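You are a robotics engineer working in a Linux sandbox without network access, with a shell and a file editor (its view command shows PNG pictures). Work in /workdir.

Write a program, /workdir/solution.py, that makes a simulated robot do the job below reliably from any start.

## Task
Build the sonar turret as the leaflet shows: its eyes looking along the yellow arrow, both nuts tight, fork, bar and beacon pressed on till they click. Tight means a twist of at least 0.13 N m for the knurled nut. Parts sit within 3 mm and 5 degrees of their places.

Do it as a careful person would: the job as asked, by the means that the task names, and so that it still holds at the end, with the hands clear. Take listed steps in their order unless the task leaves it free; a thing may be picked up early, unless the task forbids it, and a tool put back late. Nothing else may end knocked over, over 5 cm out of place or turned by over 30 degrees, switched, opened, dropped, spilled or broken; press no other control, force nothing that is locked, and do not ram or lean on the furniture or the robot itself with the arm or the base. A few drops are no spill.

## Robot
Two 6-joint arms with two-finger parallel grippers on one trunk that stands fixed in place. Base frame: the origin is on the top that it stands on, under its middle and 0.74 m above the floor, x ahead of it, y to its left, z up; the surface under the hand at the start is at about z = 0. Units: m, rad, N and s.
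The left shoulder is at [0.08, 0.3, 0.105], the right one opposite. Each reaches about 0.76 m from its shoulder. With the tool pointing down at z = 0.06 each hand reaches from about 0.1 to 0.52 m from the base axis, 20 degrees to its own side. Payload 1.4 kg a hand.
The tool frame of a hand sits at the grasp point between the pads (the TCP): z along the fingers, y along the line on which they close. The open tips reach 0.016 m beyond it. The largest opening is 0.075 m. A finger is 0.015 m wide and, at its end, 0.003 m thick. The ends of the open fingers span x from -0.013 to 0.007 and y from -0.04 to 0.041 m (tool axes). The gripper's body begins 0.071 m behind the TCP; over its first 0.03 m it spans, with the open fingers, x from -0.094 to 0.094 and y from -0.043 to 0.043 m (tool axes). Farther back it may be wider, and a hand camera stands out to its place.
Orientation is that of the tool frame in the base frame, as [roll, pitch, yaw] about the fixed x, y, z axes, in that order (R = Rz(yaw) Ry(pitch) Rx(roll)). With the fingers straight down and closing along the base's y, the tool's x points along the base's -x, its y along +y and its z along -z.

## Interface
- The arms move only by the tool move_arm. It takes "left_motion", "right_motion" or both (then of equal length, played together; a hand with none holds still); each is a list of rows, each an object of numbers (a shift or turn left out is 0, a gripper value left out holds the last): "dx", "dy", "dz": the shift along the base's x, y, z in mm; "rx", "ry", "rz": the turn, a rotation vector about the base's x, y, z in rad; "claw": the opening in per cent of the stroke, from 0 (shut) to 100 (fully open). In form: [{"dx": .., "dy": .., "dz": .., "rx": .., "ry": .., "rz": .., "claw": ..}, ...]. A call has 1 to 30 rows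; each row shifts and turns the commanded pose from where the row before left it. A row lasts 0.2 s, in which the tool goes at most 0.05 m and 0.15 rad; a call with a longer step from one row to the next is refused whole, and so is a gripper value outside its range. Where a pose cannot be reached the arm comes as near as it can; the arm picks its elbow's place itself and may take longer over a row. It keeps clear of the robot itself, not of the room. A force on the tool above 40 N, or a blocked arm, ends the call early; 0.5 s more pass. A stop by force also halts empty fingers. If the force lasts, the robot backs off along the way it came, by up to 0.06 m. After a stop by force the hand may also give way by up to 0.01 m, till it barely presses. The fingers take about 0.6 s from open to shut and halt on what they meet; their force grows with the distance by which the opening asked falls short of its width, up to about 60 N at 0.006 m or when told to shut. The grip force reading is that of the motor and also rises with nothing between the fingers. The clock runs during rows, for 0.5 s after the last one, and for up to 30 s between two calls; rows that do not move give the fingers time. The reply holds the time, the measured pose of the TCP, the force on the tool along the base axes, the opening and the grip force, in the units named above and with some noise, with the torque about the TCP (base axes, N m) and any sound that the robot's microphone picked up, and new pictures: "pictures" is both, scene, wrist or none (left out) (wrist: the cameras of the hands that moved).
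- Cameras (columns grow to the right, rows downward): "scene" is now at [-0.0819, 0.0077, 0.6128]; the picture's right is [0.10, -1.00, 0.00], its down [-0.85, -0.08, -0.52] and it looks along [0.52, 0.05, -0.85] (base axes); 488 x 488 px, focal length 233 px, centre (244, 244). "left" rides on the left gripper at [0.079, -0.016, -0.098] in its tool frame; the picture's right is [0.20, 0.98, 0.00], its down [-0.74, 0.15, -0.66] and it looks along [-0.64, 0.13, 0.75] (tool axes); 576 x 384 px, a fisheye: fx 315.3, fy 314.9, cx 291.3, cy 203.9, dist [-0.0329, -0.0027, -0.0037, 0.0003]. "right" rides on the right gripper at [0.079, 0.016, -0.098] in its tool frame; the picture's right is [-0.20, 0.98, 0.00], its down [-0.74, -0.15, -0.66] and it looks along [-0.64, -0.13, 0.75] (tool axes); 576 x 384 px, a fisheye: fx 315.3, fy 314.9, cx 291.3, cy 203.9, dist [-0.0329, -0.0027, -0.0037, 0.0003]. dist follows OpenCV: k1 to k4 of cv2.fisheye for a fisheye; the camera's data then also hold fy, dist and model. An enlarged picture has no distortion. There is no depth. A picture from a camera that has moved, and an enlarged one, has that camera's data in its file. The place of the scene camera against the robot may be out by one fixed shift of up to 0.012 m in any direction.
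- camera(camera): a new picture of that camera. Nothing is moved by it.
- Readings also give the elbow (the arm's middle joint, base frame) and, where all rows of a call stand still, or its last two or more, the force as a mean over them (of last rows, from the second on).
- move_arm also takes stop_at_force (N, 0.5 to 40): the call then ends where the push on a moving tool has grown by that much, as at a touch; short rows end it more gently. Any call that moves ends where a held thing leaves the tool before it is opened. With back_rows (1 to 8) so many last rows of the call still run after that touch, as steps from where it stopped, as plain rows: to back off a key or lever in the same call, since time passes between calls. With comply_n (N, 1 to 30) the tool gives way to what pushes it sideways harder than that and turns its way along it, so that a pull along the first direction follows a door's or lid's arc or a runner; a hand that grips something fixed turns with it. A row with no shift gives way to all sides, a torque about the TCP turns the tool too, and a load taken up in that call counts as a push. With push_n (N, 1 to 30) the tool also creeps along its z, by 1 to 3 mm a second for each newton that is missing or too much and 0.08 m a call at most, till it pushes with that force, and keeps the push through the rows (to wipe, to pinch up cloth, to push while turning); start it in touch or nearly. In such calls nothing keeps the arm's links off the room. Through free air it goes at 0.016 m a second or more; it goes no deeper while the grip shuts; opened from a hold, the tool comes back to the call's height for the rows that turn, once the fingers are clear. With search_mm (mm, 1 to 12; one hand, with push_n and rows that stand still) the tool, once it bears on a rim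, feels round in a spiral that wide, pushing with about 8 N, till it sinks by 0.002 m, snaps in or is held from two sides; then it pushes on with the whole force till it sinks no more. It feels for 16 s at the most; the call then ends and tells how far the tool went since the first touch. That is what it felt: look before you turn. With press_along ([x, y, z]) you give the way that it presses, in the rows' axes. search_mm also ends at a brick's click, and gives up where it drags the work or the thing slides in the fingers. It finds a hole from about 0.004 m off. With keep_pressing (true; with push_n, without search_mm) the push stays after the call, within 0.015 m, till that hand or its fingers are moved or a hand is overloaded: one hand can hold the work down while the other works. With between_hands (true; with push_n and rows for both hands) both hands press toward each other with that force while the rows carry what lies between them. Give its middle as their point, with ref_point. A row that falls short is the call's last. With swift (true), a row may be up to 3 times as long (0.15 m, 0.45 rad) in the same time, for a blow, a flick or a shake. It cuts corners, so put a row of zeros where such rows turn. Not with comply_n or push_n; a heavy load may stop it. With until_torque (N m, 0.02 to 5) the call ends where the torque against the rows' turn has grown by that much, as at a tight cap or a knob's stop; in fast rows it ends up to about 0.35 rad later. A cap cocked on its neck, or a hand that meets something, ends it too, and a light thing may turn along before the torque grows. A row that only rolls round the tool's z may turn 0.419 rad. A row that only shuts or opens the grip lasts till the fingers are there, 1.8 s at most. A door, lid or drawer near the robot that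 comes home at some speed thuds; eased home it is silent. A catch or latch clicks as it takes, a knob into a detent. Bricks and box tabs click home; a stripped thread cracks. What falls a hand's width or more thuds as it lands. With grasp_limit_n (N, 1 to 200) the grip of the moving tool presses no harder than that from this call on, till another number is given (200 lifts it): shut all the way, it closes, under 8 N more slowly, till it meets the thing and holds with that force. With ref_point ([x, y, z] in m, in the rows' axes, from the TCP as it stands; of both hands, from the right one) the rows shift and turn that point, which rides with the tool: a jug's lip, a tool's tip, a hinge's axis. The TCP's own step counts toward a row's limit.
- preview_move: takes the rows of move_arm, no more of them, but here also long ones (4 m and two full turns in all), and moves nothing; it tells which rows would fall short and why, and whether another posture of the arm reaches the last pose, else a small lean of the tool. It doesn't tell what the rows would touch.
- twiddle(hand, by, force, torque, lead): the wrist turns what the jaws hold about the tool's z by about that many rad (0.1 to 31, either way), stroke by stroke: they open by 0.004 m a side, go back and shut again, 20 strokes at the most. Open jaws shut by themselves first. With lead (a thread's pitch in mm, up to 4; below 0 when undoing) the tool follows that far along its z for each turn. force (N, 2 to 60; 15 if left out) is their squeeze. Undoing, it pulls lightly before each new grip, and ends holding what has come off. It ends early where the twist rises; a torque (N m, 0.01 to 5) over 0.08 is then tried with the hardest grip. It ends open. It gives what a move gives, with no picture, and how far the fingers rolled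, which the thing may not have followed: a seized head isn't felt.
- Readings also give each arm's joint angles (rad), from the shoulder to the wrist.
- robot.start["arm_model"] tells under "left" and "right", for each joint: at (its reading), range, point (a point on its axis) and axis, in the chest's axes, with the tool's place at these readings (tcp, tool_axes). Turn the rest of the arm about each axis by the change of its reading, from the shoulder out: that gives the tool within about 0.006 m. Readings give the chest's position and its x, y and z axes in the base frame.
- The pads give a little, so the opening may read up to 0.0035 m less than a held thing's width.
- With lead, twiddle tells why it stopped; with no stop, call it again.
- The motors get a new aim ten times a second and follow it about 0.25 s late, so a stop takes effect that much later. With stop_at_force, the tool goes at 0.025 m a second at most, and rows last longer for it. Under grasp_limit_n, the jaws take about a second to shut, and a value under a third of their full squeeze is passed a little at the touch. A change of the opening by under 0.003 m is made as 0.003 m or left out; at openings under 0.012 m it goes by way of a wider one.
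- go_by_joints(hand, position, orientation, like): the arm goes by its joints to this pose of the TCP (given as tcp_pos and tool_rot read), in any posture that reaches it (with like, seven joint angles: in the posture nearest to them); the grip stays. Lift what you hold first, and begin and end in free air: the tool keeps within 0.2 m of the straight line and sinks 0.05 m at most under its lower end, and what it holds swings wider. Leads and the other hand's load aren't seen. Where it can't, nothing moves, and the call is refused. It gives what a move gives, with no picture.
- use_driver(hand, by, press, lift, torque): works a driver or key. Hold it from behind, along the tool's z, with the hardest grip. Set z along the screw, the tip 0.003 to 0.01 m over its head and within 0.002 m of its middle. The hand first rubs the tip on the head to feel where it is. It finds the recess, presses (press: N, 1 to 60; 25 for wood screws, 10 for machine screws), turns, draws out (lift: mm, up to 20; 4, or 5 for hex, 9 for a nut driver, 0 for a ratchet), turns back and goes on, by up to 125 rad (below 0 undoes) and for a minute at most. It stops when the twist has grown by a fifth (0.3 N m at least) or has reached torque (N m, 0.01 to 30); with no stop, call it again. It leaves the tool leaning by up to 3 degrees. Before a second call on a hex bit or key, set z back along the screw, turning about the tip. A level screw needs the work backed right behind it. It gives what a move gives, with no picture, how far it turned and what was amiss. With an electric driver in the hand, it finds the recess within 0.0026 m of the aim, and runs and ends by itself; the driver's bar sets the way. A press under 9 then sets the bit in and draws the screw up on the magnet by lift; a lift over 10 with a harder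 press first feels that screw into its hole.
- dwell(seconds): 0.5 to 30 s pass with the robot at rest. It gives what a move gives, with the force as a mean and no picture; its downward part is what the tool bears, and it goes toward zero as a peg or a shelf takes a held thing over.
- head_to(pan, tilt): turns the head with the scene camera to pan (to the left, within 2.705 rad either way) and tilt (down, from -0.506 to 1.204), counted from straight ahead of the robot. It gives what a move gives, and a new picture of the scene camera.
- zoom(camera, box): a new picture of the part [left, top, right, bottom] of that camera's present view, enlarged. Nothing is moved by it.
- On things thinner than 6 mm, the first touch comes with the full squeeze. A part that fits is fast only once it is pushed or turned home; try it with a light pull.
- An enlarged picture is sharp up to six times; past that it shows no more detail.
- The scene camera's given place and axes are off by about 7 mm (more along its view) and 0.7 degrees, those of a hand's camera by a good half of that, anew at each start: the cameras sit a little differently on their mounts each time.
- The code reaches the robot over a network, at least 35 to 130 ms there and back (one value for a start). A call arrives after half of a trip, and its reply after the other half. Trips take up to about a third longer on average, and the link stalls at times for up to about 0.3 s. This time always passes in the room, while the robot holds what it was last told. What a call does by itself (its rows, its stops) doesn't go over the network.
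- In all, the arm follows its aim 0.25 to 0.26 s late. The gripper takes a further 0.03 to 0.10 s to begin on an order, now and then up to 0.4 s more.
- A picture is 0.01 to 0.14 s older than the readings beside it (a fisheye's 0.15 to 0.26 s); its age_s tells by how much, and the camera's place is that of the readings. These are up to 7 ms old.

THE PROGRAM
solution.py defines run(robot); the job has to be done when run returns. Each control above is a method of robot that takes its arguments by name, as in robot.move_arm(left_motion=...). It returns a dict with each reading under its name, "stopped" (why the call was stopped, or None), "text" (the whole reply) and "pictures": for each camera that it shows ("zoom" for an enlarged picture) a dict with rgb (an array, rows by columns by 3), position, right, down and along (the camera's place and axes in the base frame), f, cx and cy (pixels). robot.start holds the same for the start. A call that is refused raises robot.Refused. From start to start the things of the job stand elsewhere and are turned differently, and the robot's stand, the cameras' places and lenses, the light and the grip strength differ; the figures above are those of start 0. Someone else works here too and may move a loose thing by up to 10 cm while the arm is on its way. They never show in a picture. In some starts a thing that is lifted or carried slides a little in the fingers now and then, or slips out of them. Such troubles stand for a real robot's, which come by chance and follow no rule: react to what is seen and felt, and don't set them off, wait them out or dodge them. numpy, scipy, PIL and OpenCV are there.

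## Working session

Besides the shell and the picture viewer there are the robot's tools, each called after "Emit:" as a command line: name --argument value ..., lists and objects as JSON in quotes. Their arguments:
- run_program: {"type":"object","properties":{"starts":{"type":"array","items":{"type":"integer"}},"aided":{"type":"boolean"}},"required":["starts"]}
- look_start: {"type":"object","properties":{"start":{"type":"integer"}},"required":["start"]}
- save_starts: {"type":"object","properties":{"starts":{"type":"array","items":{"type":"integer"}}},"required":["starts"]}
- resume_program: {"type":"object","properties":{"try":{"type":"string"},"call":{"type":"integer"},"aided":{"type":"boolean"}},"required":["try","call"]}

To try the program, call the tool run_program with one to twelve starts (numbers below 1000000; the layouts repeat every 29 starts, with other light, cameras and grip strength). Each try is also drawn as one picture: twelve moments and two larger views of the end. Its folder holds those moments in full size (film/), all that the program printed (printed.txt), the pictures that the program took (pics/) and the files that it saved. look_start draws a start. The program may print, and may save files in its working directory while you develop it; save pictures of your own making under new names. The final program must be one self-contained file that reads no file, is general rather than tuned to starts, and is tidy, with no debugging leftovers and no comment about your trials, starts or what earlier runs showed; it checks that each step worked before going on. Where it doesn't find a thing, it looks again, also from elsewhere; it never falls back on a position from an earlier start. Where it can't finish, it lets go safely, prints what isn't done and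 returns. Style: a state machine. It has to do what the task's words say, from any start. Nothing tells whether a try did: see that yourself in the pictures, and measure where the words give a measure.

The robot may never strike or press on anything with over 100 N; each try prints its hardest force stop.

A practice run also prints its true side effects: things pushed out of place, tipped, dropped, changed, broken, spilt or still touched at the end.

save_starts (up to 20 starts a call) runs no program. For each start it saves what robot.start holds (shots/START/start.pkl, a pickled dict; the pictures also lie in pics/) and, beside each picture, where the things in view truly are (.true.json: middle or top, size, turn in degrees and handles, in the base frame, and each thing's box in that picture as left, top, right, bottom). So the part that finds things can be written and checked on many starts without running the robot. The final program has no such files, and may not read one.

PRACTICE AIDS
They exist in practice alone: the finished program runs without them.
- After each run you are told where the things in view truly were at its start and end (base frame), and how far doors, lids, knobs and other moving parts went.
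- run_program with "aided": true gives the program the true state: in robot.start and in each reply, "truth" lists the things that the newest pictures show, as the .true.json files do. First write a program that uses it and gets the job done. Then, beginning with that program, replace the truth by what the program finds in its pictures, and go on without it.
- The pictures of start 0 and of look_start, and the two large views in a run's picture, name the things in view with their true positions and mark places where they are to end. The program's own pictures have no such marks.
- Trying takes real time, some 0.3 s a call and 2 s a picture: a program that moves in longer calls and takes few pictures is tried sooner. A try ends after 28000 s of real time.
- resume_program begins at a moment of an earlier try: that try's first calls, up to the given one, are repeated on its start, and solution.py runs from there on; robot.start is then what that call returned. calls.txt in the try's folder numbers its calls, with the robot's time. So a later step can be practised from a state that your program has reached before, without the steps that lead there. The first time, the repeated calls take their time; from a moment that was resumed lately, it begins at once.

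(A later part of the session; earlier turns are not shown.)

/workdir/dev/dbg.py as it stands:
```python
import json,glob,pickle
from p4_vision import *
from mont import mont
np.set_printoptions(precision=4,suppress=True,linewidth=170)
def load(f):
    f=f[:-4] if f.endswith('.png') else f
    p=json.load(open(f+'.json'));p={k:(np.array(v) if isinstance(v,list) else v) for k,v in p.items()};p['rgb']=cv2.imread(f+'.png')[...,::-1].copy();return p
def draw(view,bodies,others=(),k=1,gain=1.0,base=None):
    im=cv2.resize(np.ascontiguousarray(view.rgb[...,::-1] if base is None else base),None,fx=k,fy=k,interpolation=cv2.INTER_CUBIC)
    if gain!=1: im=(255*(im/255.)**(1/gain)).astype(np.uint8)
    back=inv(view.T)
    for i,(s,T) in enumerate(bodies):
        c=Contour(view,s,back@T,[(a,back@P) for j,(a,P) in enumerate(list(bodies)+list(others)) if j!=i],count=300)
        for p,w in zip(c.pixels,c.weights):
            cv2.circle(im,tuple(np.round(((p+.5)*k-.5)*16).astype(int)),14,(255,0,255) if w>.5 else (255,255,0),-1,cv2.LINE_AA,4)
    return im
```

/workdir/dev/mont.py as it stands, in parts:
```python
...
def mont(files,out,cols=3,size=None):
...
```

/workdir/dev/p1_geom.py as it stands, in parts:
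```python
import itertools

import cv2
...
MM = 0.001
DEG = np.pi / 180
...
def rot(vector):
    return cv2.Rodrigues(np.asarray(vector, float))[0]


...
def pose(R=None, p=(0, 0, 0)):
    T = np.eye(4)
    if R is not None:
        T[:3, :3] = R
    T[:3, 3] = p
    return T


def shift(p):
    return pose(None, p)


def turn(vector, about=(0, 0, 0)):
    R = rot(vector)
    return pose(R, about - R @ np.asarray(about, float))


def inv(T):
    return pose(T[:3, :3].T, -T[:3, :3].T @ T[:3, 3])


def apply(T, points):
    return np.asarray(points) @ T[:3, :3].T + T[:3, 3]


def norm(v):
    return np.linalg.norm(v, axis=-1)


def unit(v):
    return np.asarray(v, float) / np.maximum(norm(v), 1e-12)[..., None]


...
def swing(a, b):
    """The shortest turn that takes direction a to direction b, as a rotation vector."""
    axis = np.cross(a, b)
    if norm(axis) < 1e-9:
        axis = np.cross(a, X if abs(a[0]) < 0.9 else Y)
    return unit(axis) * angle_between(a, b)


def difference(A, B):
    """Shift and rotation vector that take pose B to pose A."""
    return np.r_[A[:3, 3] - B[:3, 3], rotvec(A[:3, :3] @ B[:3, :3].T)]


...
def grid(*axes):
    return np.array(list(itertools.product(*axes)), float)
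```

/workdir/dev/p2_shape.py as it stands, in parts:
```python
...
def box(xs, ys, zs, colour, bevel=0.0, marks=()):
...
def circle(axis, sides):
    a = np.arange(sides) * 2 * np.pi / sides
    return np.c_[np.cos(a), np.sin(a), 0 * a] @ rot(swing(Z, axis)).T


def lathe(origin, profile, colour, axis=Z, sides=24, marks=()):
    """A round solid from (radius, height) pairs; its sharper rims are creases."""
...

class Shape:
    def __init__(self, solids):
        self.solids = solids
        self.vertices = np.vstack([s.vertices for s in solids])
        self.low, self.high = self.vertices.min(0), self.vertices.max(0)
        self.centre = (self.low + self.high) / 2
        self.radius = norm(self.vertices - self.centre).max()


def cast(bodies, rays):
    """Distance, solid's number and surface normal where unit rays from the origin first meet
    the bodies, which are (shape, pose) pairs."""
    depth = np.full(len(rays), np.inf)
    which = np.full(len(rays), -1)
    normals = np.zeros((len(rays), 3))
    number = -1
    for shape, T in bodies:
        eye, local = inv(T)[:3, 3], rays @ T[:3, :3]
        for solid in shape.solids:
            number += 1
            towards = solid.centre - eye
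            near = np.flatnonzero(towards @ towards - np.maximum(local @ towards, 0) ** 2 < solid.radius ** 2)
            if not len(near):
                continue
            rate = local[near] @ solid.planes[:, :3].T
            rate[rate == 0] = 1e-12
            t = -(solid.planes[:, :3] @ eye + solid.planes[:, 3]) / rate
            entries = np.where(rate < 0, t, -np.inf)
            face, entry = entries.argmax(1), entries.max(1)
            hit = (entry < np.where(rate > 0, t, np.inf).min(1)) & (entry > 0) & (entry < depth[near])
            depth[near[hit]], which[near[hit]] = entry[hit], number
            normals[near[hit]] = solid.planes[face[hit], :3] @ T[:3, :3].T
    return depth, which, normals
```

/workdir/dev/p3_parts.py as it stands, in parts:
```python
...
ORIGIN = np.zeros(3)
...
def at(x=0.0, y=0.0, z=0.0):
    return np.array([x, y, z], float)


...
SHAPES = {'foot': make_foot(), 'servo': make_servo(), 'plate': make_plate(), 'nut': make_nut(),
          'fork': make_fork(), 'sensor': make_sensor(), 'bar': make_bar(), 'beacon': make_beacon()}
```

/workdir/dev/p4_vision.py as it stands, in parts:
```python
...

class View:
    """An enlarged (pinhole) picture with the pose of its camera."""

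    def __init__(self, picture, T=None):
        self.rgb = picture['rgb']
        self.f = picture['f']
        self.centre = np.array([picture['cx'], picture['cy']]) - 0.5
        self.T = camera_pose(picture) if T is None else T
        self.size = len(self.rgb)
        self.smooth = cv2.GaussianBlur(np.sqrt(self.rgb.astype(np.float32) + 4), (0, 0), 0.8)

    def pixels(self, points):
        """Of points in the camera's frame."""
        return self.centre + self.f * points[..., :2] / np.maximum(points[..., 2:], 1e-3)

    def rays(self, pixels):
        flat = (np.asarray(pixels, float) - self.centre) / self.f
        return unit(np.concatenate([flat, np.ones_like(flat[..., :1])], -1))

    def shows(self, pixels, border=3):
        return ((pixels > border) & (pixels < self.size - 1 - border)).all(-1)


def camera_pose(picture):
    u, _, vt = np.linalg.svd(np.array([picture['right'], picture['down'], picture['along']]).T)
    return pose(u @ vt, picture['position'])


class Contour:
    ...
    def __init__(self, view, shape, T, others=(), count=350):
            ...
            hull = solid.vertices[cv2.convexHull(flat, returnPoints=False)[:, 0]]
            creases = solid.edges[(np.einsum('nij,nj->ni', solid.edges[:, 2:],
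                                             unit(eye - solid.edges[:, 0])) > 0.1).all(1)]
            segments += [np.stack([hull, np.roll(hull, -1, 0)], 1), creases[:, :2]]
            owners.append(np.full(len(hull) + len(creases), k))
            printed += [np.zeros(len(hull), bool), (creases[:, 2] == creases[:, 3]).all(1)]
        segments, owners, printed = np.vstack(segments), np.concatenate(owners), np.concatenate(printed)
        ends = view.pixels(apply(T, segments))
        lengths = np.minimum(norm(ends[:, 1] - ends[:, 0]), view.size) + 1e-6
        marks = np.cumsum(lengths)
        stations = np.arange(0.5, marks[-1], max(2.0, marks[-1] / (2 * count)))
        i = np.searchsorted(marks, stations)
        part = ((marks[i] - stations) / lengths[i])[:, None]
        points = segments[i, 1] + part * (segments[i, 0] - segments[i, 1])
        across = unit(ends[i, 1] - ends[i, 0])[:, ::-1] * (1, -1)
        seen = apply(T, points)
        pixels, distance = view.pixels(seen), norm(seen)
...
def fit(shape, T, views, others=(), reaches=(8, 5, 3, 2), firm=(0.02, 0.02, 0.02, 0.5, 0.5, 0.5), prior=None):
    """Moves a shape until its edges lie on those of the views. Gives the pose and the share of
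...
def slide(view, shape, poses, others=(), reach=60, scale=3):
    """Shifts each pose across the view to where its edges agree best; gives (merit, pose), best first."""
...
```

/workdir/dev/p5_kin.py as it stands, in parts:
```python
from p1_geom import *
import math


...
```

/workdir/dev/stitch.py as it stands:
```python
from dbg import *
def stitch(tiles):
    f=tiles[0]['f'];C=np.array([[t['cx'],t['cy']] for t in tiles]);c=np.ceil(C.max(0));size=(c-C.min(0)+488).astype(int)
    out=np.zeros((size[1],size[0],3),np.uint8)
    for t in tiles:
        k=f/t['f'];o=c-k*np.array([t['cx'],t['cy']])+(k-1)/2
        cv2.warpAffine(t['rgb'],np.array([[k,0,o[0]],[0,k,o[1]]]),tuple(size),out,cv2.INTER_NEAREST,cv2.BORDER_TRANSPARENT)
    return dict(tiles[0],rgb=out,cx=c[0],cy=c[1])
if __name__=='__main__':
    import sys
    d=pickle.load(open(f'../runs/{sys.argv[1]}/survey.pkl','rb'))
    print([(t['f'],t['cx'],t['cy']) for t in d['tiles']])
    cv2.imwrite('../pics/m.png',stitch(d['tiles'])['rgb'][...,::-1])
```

View /workdir/pics/m.png

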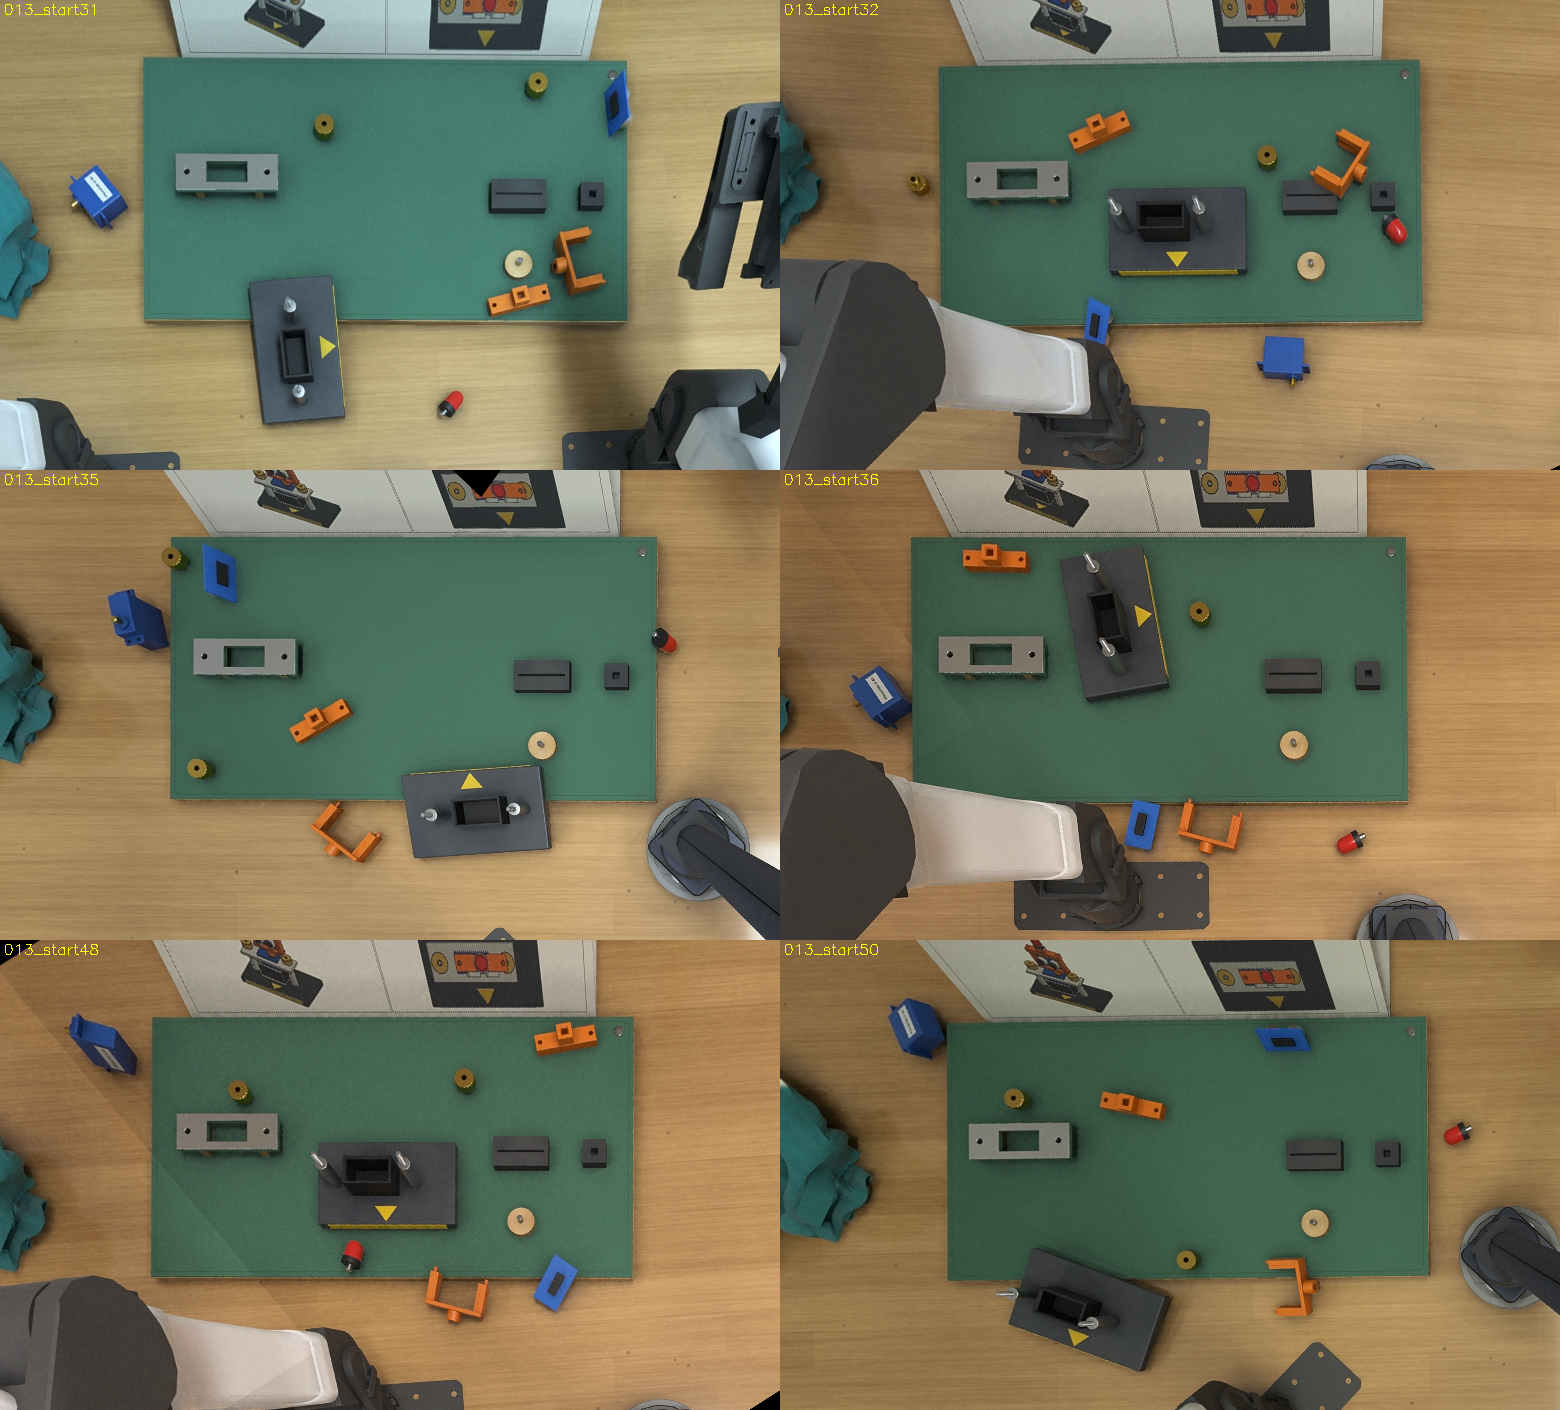

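```bash
cd /workdir/dev; cat > t1.py <<'E'
from stitch import *
import sys
ims=[]
for f in sorted(glob.glob('../runs/01[23]*/survey.pkl')):
    d=pickle.load(open(f,'rb'));p=stitch(d['tiles']);T=camera_pose(p)
    B=[t for t in d['start']['truth'] if 'board' in t['name']][0];TB=pose(rot(Z*B['yaw']*DEG),B['centre'])
    g=np.stack(np.meshgrid(np.arange(-.33,.33,.0007),np.arange(.12,-.2,-.0007)),-1);P=apply(inv(T)@TB,np.dstack([g,0*g[...,0]]))
    uv=(P[...,:2]/P[...,2:]*p['f']+[p['cx']-.5,p['cy']-.5]).astype(np.float32)
    im=cv2.GaussianBlur(cv2.remap(p['rgb'],uv,None,cv2.INTER_LINEAR).astype(np.float32),(0,0),1)
    L=np.log(im+8);c=np.dstack([L[...,0]-L[...,1],L[...,2]-L[...,1]])
    b=np.median(c[60:330,150:800].reshape(-1,2),0);w=np.median(c[400:,400:700].reshape(-1,2),0)
    print(f,b,w,w-b,np.median(im[60:330,150:800].reshape(-1,3),0))
    c=c-b+[-.5,-.2]
    H=np.histogram2d(c[...,1].ravel(),c[...,0].ravel(),bins=(130,130),range=((-1.6,1),(-1,1.6)))[0]
    I=cv2.applyColorMap(np.clip(np.log1p(H)*36,0,255).astype(np.uint8)[::-1],cv2.COLORMAP_TURBO);I=cv2.resize(I,None,fx=2.4,fy=2.4,interpolation=0)
    for k in np.arange(-1.5,1.6,.5):
        cv2.line(I,(int((k+1)*120),0),(int((k+1)*120),312),(200,200,200) if k==0 else (90,90,90));cv2.line(I,(0,int((1-k)*120)),(312,int((1-k)*120)),(200,200,200) if k==0 else (90,90,90))
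    ims.append(I)
mont(ims,'../pics/m.png',5)
E
python3 t1.py
```

```text
../runs/012_start0/survey.pkl [-0.3631 -0.1926] [ 0.2277 -0.3828] [ 0.5908 -0.1902] [60.0454 89.2319 72.1954]
../runs/012_start2/survey.pkl [-0.3458 -0.2114] [ 0.2501 -0.4075] [ 0.5959 -0.1961] [ 80.0505 116.1288  92.2753]
../runs/012_start7/survey.pkl [-0.403  -0.1436] [ 0.2133 -0.3437] [ 0.6163 -0.2001] [ 67.6897 104.9129  89.5996]
../runs/013_start31/survey.pkl [-0.53   -0.1144] [ 0.0817 -0.2897] [ 0.6117 -0.1753] [ 69.2213 123.1372 108.7445]
../runs/013_start32/survey.pkl [-0.4092 -0.1586] [ 0.1934 -0.3826] [ 0.6026 -0.224 ] [65.0204 99.9328 83.4558]
../runs/013_start33/survey.pkl [-0.4176 -0.12  ] [ 0.1717 -0.2757] [ 0.5894 -0.1557] [ 82.7113 128.9551 113.5785]
../runs/013_start34/survey.pkl [-0.3987 -0.1675] [ 0.1926 -0.3397] [ 0.5913 -0.1723] [ 71.2309 108.0379  90.5356]
../runs/013_start35/survey.pkl [-0.4168 -0.1718] [-0.0334  0.0212] [0.3834 0.193 ] [ 72.1326 113.1815  93.792 ]
../runs/013_start36/survey.pkl [-0.3499 -0.212 ] [ 0.2606 -0.4132] [ 0.6105 -0.2012] [ 68.5253 100.6684  79.5174]
../runs/013_start38/survey.pkl [-0.4013 -0.1883] [ 0.1911 -0.3605] [ 0.5924 -0.1722] [ 75.6235 114.8418  93.6283]
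../runs/013_start44/survey.pkl [-0.3628 -0.2011] [ 0.2267 -0.3651] [ 0.5895 -0.164 ] [ 74.8408 109.0795  87.6571]
../runs/013_start48/survey.pkl [-0.3505 -0.2006] [ 0.2623 -0.4288] [ 0.6129 -0.2282] [ 69.1489 100.9091  80.7562]
../runs/013_start49/survey.pkl [-0.3708 -0.1612] [ 0.2101 -0.311 ] [ 0.5809 -0.1498] [ 94.2743 137.2542 114.9129]
../runs/013_start50/survey.pkl [-0.3977 -0.2303] [ 0.1977 -0.4007] [ 0.5954 -0.1704] [60.4881 93.0996 72.0347]
../runs/013_start54/survey.pkl [-0.3898 -0.1339] [ 0.2131 -0.3323] [ 0.6029 -0.1984] [61.6614 92.3993 80.4691]
```

View /workdir/pics/m.png

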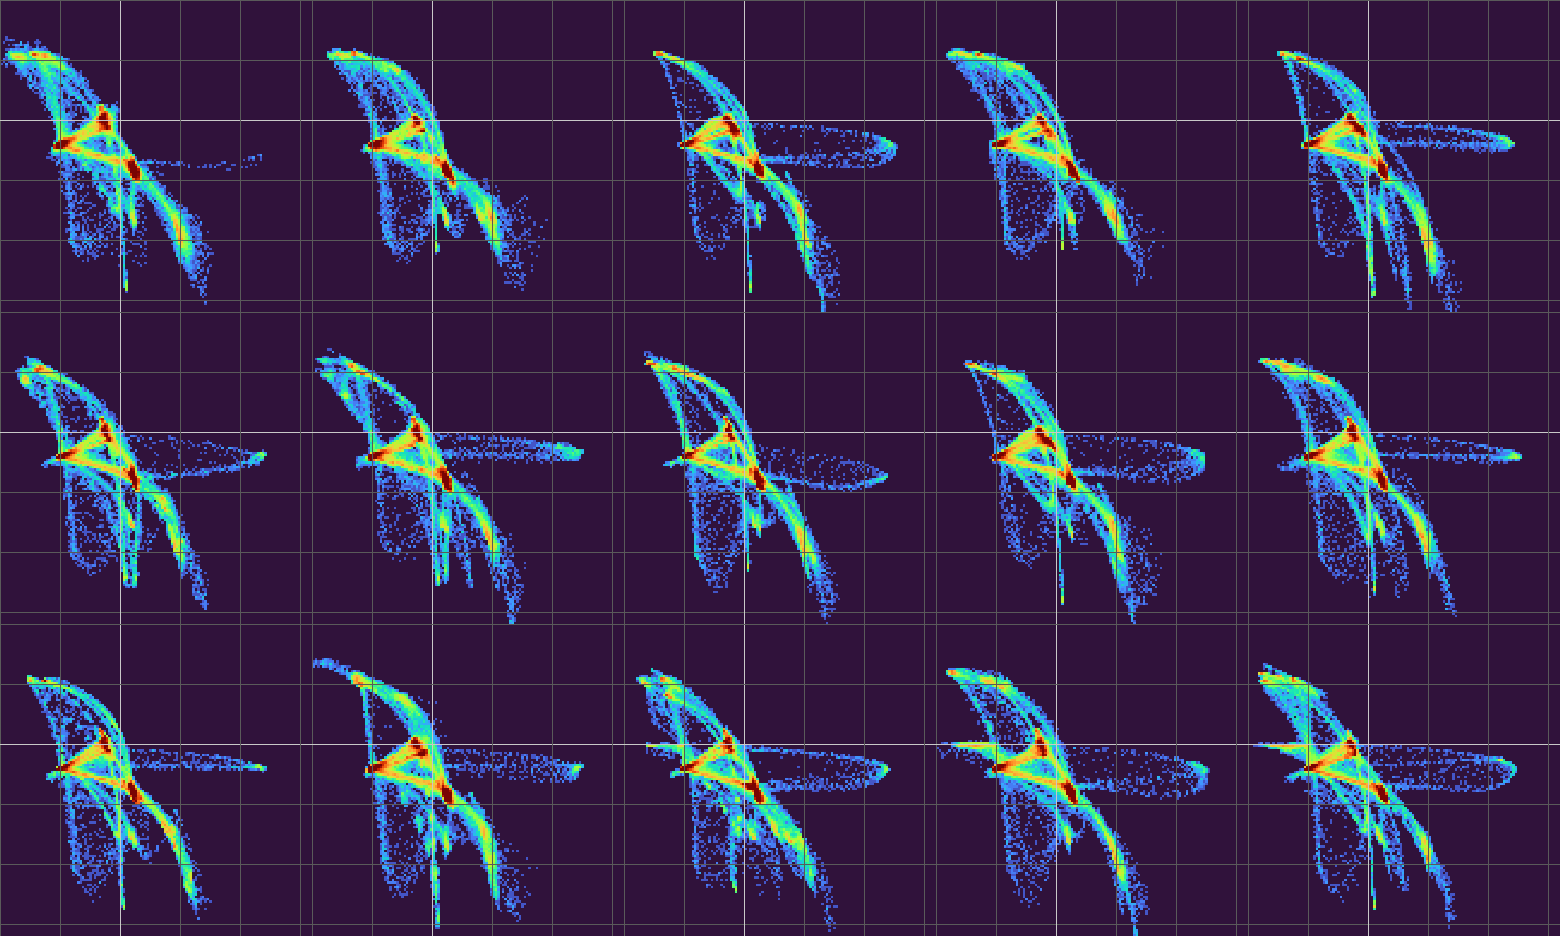

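```bash
cd /workdir/dev; python3 - <<'E'
s=open('p4_vision.py').read()
old=s[s.index("class View:"):s.index("    def pixels(self")]
new='''BOARD_TINT = np.array([-0.37, -0.2], np.float32)


class View:
    """An enlarged (pinhole) picture with the pose of its camera."""

    def __init__(self, picture, T=None, cast=0.0):
        self.rgb = picture['rgb']
        self.f = picture['f']
        self.centre = np.array([picture['cx'], picture['cy']]) - 0.5
        self.T = camera_pose(picture) if T is None else T
        self.size = np.array(self.rgb.shape[1::-1])
        self.smooth = cv2.GaussianBlur(np.sqrt(self.rgb.astype(np.float32) + 4), (0, 0), 0.8)
        levels = np.log(self.smooth ** 2 + 4)
        tint = levels[..., ::2] - levels[..., 1:2]
        sample = tint[::4, ::4].reshape(-1, 2)
        board = (np.abs(sample - BOARD_TINT - (-0.05, 0)) < (0.22, 0.13)).all(1)
        self.cast = np.median(sample[board], 0) - BOARD_TINT if board.mean() > 0.03 else cast
        self.tint = tint - self.cast

    def mask(self, colour):
        """Where the picture has a colour, by its red and blue against its green."""
        red, blue = self.tint[..., 0], self.tint[..., 1]
        if colour == 'blue':
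            return (blue > 0.25) & (red < -0.15)
        if colour == 'red':
            return (red > 0.65) & (blue > -0.55)
        if colour == 'orange':
            return (red > 0.44) & (blue < -0.55)
        if colour in ('brass', 'yellow'):
            return (red < 0.42) & (blue < -0.62)
        if colour == 'green':
            return (red < -0.25) & (np.abs(blue + 0.2) < 0.1)
        return (np.abs(red) < 0.13) & (np.abs(blue - 0.02) < 0.16)

    def project(self, points):
        """Of points in the room."""
        return self.pixels(apply(inv(self.T), points))

    def on_level(self, pixels, z):
        """Where the pixels' rays meet the height z."""
        rays = self.rays(pixels) @ self.T[:3, :3].T
        return self.T[:3, 3] + rays * (z - self.T[2, 3]) / np.minimum(rays[..., 2:], -1e-3)

'''
s=s.replace(old,new).replace("view.size) + 1e-6","view.size.max()) + 1e-6").replace("cast=0.0","cast=0.0")
s=s.replace("def __init__(self, picture, T=None, cast=0.0)","def __init__(self, picture, T=None, bias=0.0)").replace("self.cast = np","self.bias = np").replace("else cast","else bias").replace("tint - self.cast","tint - self.bias")
open('p4_vision.py','w').write(s)
E
cat > t1.py <<'E'
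from stitch import *
from p3_parts import *
BOARD=Shape([box((-250,250),(-135,135),(10,11),'green'),box((-250,250),(-135,135),(0,10),'wood')])
ims=[];out={}
for f in sorted(glob.glob('../runs/01[23]*/survey.pkl')):
    d=pickle.load(open(f,'rb'));v=View(stitch(d['tiles']))
    B=[t for t in d['start']['truth'] if 'board' in t['name']][0];TB=pose(rot(Z*B['yaw']*DEG),B['centre'][:2]+[0])
    m=cv2.morphologyEx(v.mask('green').astype(np.uint8),cv2.MORPH_OPEN,np.ones((7,7)))
    n,lab,st,_=cv2.connectedComponentsWithStats(m);k=1+st[1:,4].argmax()
    P=v.on_level(np.argwhere(lab==k)[::7,::-1],.011)
    c,sz,a=cv2.minAreaRect(P[:,:2].astype(np.float32));a=a*DEG+(np.pi/2 if sz[0]<sz[1] else 0)
    R=rot(Z*a)
    if R[:2,1]@c<0:R=rot(Z*(a+np.pi))
    T,sh=fit(BOARD,pose(R,[*c,0]),[v],reaches=(10,6,3,2,2),firm=(.02,.02,.02,.02,.02,.02))
    print(f[8:19],np.round(sorted(sz),3),round(sh,2),difference(T,TB)*[1e3,1e3,1e3,57,57,57])
    v.T=TB@inv(T)@v.T;out[f]=v.T
    g=np.stack(np.meshgrid(np.arange(.08,.26,.0004),np.arange(.03,-.145,-.0004)),-1)
    if len(ims)<6:
        im=draw(v,[(BOARD,TB)]);uv=v.project(apply(TB,np.dstack([g,0*g[...,0]+.011]))).astype(np.float32);ims.append(cv2.remap(im,uv,None,1))
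pickle.dump(out,open('scenecams.pkl','wb'))
mont(ims,'../pics/m.png',3)
E
python3 t1.py
```

```text
012_start0/ [0.265 0.491] 0.8 [-3.5532 -0.2127 -8.604   0.1793  0.3716  0.0333]
012_start2/ [0.267 0.5  ] 0.76 [-6.2731 -2.0927  1.3087  0.5756  0.5991  0.3179]
012_start7/ [0.266 0.492] 0.72 [-7.1252 -5.4346 -7.3578 -0.3182 -0.0872  0.1432]
013_start31 [0.26  0.484] 0.7 [ 11.5194   1.4509 -13.2293   0.6643   0.2552   0.1323]
013_start32 [0.26  0.481] 0.68 [  4.8916  -8.6575 -11.4145  -0.444   -0.2399   0.4081]
013_start33 [0.272 0.507] 0.78 [-1.7825 -2.6628  6.198   0.0608 -0.7112 -1.0108]
013_start34 [0.261 0.483] 0.59 [-10.1067  -1.4748  -5.1683  -0.4243   0.3004  -0.144 ]
013_start35 [0.263 0.485] 0.67 [-13.4204  -9.9152 -11.2145   0.0685   0.6088  -0.2391]
013_start36 [0.265 0.496] 0.74 [-3.786  12.9474 -6.6802  0.6942  0.3195  0.5981]
013_start38 [0.269 0.502] 0.78 [18.0192  7.3345 -1.4929  0.3264 -0.6573  0.1161]
013_start44 [0.267 0.497] 0.8 [ 0.6106 -3.6995 -1.7105  0.2486  0.2427  0.365 ]
013_start48 [0.259 0.482] 0.76 [-10.4607   0.3281 -10.4017  -0.2414   0.1458  -0.1597]
013_start49 [0.264 0.483] 0.73 [-16.3136 -30.8741 -12.2099  -0.4559   0.2279  -0.2138]
013_start50 [0.258 0.48 ] 0.4 [-25.0262   0.037    0.7741  -1.1407   1.3398   0.3943]
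013_start54 [0.266 0.487] 0.8 [-17.0296   5.0855  -7.7237  -0.4217   0.5894   1.066 ]
```

View /workdir/pics/m.png

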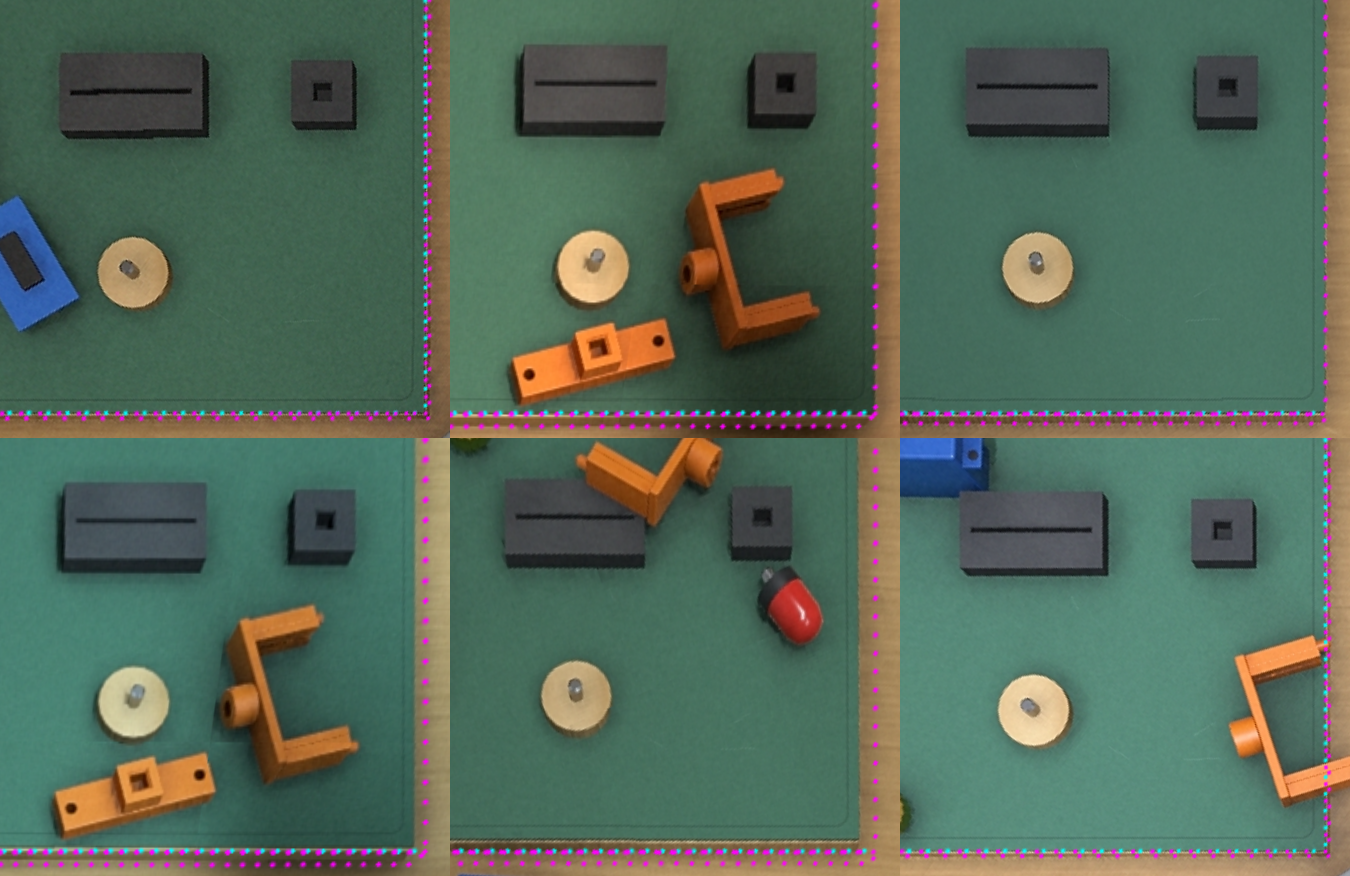

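```bash
cd /workdir/dev; python3 - <<'E'
s=open('p2_shape.py').read()
old=s[s.index("class Shape:"):s.index("def cast(")]
new='''def skin(solid, spacing):
    """Points all over a solid's surface, about the spacing apart."""
    points = [solid.vertices]
    for corners in solid.vertices[ConvexHull(solid.vertices).simplices]:
        n = int(2 * norm(corners - np.roll(corners, 1, 0)).max() / spacing) + 1
        a, b = np.tril_indices(n + 1)
        points.append(np.c_[n - a, a - b, b] @ corners / n)
    points = np.vstack(points)
    outermost = np.argsort(-norm(points - solid.centre))
    return points[outermost[np.unique(np.floor(points[outermost] / spacing), axis=0, return_index=True)[1]]]


class Shape:
    def __init__(self, solids):
        self.solids = solids
        self.vertices = np.vstack([s.vertices for s in solids])
        self.low, self.high = self.vertices.min(0), self.vertices.max(0)
        self.centre = (self.low + self.high) / 2
        self.radius = norm(self.vertices - self.centre).max()

    @functools.cached_property
    def skin(self):
        return np.vstack([skin(solid, 3 * MM) for solid in self.solids])


'''
s=s.replace(old,new)
open('p2_shape.py','w').write(s)
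s=open('p1_geom.py').read()
s=s.replace("import itertools\n","import functools\nimport itertools\nimport math\n")
open('p1_geom.py','w').write(s)
s=open('p5_kin.py').read().replace("import math\n","");open('p5_kin.py','w').write(s)
s=open('p3_parts.py').read()
s+='''

# The parts board, with the leaflet toward its +y, and what is fixed on it.
BOARD_TOP = 11 * MM
BOARD = Shape([box((-250, 250), (-135, 135), (10, 11), 'green'), box((-250, 250), (-135, 135), (0, 10), 'wood')])
HOLDERS = Shape([box((107, 163), (-24, 4), (11, 21), 'black'), box((198, 222), (-22, 2), (11, 21), 'black'),
                 lathe(at(135, -80), [(14, 11), (14, 17)], 'wood'), lathe(at(135, -80), [(3, 17), (3, 25)], 'steel')]
                + [box((x - 5, x + 5), (-10, 20), (11, 23), 'wood') for x in (-188, -132)])
'''
open('p3_parts.py','w').write(s)
E
cat > p6_find.py <<'E'
from p3_parts import *
from p4_vision import *


# ---------------------------------------------------------------- the room as a map of heights

class Terrain:
    """The height of whatever stands on each millimetre of the desk."""

    CORNER, CELLS = np.array([-0.4, -0.75]), np.array([1400, 1650])

    def __init__(self, heights=None):
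        self.heights = np.zeros(self.CELLS, np.float32) if heights is None else heights

    def cells(self, points):
        return np.clip((points[..., :2] - self.CORNER) / MM, 0, self.CELLS - 1).astype(int)

    def clearances(self, points):
        cells = self.cells(points)
        return points[..., 2] - self.heights[cells[..., 0], cells[..., 1]]

    def stamp(self, shape, T):
        """Adds a shape, as seen from far above."""
        corners = self.cells(apply(T, shape.vertices))
        (x0, y0), (x1, y1) = corners.min(0), corners.max(0) + 1
        eye = np.array([*T[:2, 3], 100.0])
        rays = unit(np.pad(np.mgrid[x0:x1, y0:y1].reshape(2, -1).T * MM + MM / 2 + self.CORNER,
                           ((0, 0), (0, 1))) - eye)
        tops = eye[2] + rays[:, 2] * cast([(shape, shift(-eye) @ T)], rays)[0]
        np.maximum(self.heights[x0:x1, y0:y1], tops.reshape(x1 - x0, y1 - y0), self.heights[x0:x1, y0:y1],
                   casting='unsafe')

    def widened(self, millimetres):
        disc = cv2.getStructuringElement(cv2.MORPH_ELLIPSE, (2 * millimetres + 1,) * 2)
        return Terrain(cv2.dilate(self.heights, disc))

    def rest(self, shape, T, along=Z):
        """The pose, shifted along an upward direction till the shape just touches."""
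        for _ in range(1 if along is Z else 3):
            T = shift(-along / along[2] * self.clearances(apply(T, shape.skin)).min()) @ T
        return T


# ---------------------------------------------------------------- finding the board and the parts

def stitch(tiles):
    """One picture from enlarged pictures of the same camera."""
    centres = np.array([(tile['cx'], tile['cy']) for tile in tiles])
    centre = centres.max(0)
    width, height = (centre - centres.min(0) + len(tiles[0]['rgb'])).astype(int)
    rgb = np.full((height, width, 3), 128, np.uint8)
    for tile, own in zip(tiles, centres):
        scale = tiles[0]['f'] / tile['f']
        warp = np.c_[scale * np.eye(2), centre - scale * own + (scale - 1) / 2]
        cv2.warpAffine(tile['rgb'], warp, (width, height), rgb, cv2.INTER_LINEAR, cv2.BORDER_TRANSPARENT)
    return dict(tiles[0], rgb=rgb, cx=centre[0], cy=centre[1])


def blobs(mask, opening=3):
    """The pixels of each connected patch, largest first."""
    mask = cv2.morphologyEx(mask.astype(np.uint8), cv2.MORPH_OPEN, np.ones((opening, opening)))
    count, labels, stats, _ = cv2.connectedComponentsWithStats(mask)
    patches = [np.argwhere(labels[y:y + h, x:x + w] == k)[:, ::-1] + (x, y)
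               for k, (x, y, w, h, area) in enumerate(stats) if k and area > 20]
    return sorted(patches, key=len, reverse=True)


def outline_board(view):
    """The board's rough pose from its green, and how large it appears against its true size."""
    patches = blobs(view.mask('green'), 1 + 2 * int(view.f / 300 + 0.5))
    if not patches:
        return None, 0.0
    pixels = np.vstack([patch for patch in patches if len(patch) > len(patches[0]) / 10])
    middle, sides, degrees = cv2.minAreaRect(view.on_level(pixels, BOARD_TOP)[:, :2].astype(np.float32))
    yaw = degrees * DEG + (np.pi / 2 if sides[0] < sides[1] else 0)
    yaw += np.pi * (rot(yaw * Z)[:2, 1] @ middle < 0)
    return pose(rot(yaw * Z), (*middle, 0)), sum(sides) / (BOARD.high - BOARD.low)[:2].sum()


def level_on_board(view):
    """Corrects the view's camera pose so that the board lies level on the desk. Gives the
    board's pose and the share of its edges that were found."""
    T, scale = outline_board(view)
    eye = view.T[:3, 3]
    T = shift((T[:3, 3] - eye) * (1 / scale - 1)) @ T
    T, share = fit(BOARD, T, [view], reaches=(14, 10, 6, 3, 2, 2), firm=np.full(6, 0.02))
    level = pose(rot(swing(T[:3, 2], Z)) @ T[:3, :3], T[:3, 3] * (1, 1, 0))
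    view.T = level @ inv(T) @ view.T
    return level, share


class Kind:
    """What a part looks like: its telling colour, the ways up on which it rests, and the turns
    that leave it the same (alike) or nearly so (twins)."""

    def __init__(self, name, colour, ups, alike=(), twins=(), is_round=False):
        self.name, self.shape, self.colour, self.is_round = name, SHAPES[name], colour, is_round
        self.ups = unit(ups)
        self.alike, self.twins = ([np.eye(4)] + [turn(np.pi * axis, self.shape.centre * where) for axis in axes]
                                  for axes, where in ((alike, Z), (twins, 1)))
        self.coloured = np.array([solid.colour == colour for solid in self.shape.solids] + [False])

    def attitudes(self, leaning=False):
        """Turns in which it may lie: flat, or else leaning on something."""
        leans = [lean * d for lean in (0.4, 0.8) for d in circle(Z, 4)] if leaning else [ORIGIN]
        found = []
        for up, lean, yaw in itertools.product(self.ups, leans, np.arange(0, 360, 15) * DEG):
            R = rot(yaw * Z) @ rot(lean) @ rot(swing(up, Z))
            if not found or self.turn_from(np.array(found), R).min() > 10 * DEG:
                found.append(R)
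        return found

    def turn_from(self, A, B):
        """The angle between attitudes, leaving aside turns that make no difference."""
        if self.is_round:
            return np.arccos(np.clip(A[..., :3, 2] @ B[:3, 2], -1, 1))
        traces = [(A[..., :3, :3] * (B[:3, :3] @ S[:3, :3])).sum((-1, -2)) for S in self.alike]
        return np.arccos(np.clip((np.max(traces, 0) - 1) / 2, -1, 1))


KINDS = {kind.name: kind for kind in (
    Kind('foot', 'grey', [Z], twins=[Z]),
    Kind('servo', 'blue', [Z, Y, -Y], twins=[Z]),
    Kind('plate', 'steel', [Z], alike=[Z]),
    Kind('nut', 'brass', [Z, -Z, Y], twins=[X], is_round=True),
    Kind('fork', 'orange', [(0, 1, -0.07)], alike=[Z]),
    Kind('sensor', 'blue', [Y, -Y, (0, 0.39, 0.92), (0, 0.42, -0.91)], twins=[Y]),
    Kind('bar', 'orange', [Z, Y], alike=[Z]),
    Kind('beacon', 'red', [(0, 1, -0.05)], is_round=True))}


def colour_agreement(kind, view, T, others=()):
    """How well the places where the part would show its colour match those where the view does."""
    back = inv(view.T)
    corners = view.project(apply(T, kind.shape.vertices))
    low, high = corners.min(0), corners.max(0)
    pixels = grid(*np.linspace(low - (high - low) * 0.1, high + (high - low) * 0.1, 36).T)
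    pixels = pixels[view.shows(pixels)]
    which = cast([(kind.shape, back @ T)] + [(s, back @ P) for s, P in others], view.rays(pixels))[1]
    free = which < len(kind.shape.solids)
    expected = kind.coloured[which[free]]
    seen = view.mask(kind.colour)[tuple(np.round(pixels[free]).astype(int).T[::-1])]
    return (expected & seen).sum() / max((expected | seen).sum(), 1)


def best_fit(kind, view, poses, reach, others=(), tries=5):
    """The best of several rough poses, each slid by up to reach (m) and fitted: (merit, pose)."""
    per_mm = view.f * MM / norm(apply(poses[0], kind.shape.centre) - view.T[:3, 3])
    scale = max(1, round(per_mm * 1.2))
    ranked = slide(view, kind.shape, poses, others, reach * per_mm / MM, scale)
    ranked = sorted(ranked[:3 * tries], key=lambda r: -r[0] - 0.3 * colour_agreement(kind, view, r[1], others))
    results = [(0.0, poses[0])]
    for _, T in ranked[:tries]:
        T, share = fit(kind.shape, T, [view], others, (2 * scale + 1, scale + 2, 3, 2), (0.01,) * 3 + (0.3,) * 3)
        results.append((0.6 * share + 0.4 * colour_agreement(kind, view, T, others), T))
    return max(results, key=lambda result: result[0])


def recognise(kind, view, patch, ground, others=(), leaning=False):
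    """The pose that best explains a patch of the part's colour: (merit, pose)."""
    ray = view.T[:3, :3] @ view.rays(patch.mean(0))
    middle = Shape([s for s in kind.shape.solids if s.colour == kind.colour]).centre
    spot = view.on_level(patch.mean(0), 0.02)
    poses = [ground.rest(kind.shape, pose(R, spot - R @ middle), -ray) for R in kind.attitudes(leaning)]
    near = view.around(spot, kind.shape.radius + 0.03)
    merit, T = best_fit(kind, near, poses, 0.25 * kind.shape.radius + 3 * MM, others, 12 if leaning else 5)
    return merit, ground.rest(kind.shape, T, -ray)
E
python3 - <<'E'
s=open('/workdir/dev/p4_vision.py').read()
s=s.replace('''    def project(self, points):''','''    def around(self, point, radius):
        """The part of the view that shows a ball in the room."""
        half = 1.3 * self.f * radius / apply(inv(self.T), point)[2]
        (left, top), (right, bottom) = np.clip(self.project(point) + [[-half], [half]], 0, self.size).astype(int)
        part = copy.copy(self)
        part.rgb, part.smooth, part.tint = (a[top:bottom, left:right] for a in (self.rgb, self.smooth, self.tint))
        part.centre, part.size = self.centre - (left, top), np.array([right - left, bottom - top])
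        return part

    def project(self, points):''')
open('/workdir/dev/p4_vision.py','w').write(s)
s=open('/workdir/dev/p1_geom.py').read().replace("import functools","import copy\nimport functools");open('/workdir/dev/p1_geom.py','w').write(s)
E
cat > t1.py <<'E'
from dbg import *
from p6_find import *
import time
ims=[]
for f in sorted(glob.glob('../runs/01[23]*/survey.pkl')):
    d=pickle.load(open(f,'rb'));v=View(stitch(d['tiles']))
    B=[t for t in d['start']['truth'] if 'board' in t['name']][0];TB=pose(rot(Z*B['yaw']*DEG),B['centre'][:2]+[0])
    T0,s0=outline_board(View(d['scene']));t=time.time()
    T,sh=level_on_board(v)
    print(f[8:19],round(sh,2),difference(T,TB)[[0,1,5]]*[1e3,1e3,57],'rough',difference(T0,TB)[[0,1,5]]*[1e3,1e3,57],round(s0,3),round(time.time()-t,2))
    g=np.stack(np.meshgrid(np.arange(.08,.26,.0004),np.arange(.03,-.145,-.0004)),-1)
    if len(ims)<6:
        im=draw(v,[(BOARD,T),(HOLDERS,T)]);uv=v.project(apply(T,np.dstack([g,0*g[...,0]+.011]))).astype(np.float32);ims.append(cv2.remap(im,uv,None,1))
mont(ims,'../pics/m.png',3)
E
export OMP_NUM_THREADS=1; python3 t1.py
```

```text
012_start0/ 0.8 [-2.9448 -0.2105  0.062 ] rough [-11.4817  -2.7194   0.1019] 0.962 0.05
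012_start2/ 0.79 [-5.8444 -2.23    0.2593] rough [-9.187  -1.4108 -0.4791] 0.964 0.05
012_start7/ 0.74 [-6.4155 -5.3859  0.1063] rough [-12.1965  -8.8963   0.5836] 0.967 0.06
013_start31 0.82 [16.5706  3.445   0.1441] rough [ 0.5614  5.0439 -0.4814] 0.955 0.05
013_start32 0.83 [12.765  -2.4896  0.6069] rough [ -1.2852 -10.315    0.8954] 0.943 0.05
013_start33 0.78 [-1.6266 -2.4181 -1.0106] rough [ 2.0216 -2.5179 -1.1106] 0.989 0.06
013_start34 0.74 [-0.7679  4.2553 -0.0192] rough [-15.3627   0.4942  -0.1826] 0.943 0.06
013_start35 0.72 [-11.0766  -9.1203  -0.2771] rough [-20.7773 -11.3503  -0.2173] 0.958 0.06
013_start36 0.75 [-3.8445 12.833   0.5389] rough [-8.7374 10.645   0.3022] 0.966 0.06
013_start38 0.78 [17.8325  7.2053  0.1104] rough [15.9591  5.9216 -0.3074] 0.979 0.05
013_start44 0.79 [ 0.8104 -3.8942  0.3564] rough [-2.786  -5.3703  0.2947] 0.97 0.05
013_start48 0.91 [-1.4049  7.3318 -0.223 ] rough [-15.5732  -1.6791  -0.1144] 0.942 0.05
013_start49 0.79 [-12.2241 -28.5943  -0.3348] rough [-25.4932 -31.8654   0.1459] 0.952 0.06
013_start50 0.8 [-8.3803  6.5526  0.7538] rough [-25.3146   0.1823   0.7064] 0.936 0.06
013_start54 0.84 [-16.1999   5.1831   1.0584] rough [-24.906    2.1898   1.3743] 0.961 0.05
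```

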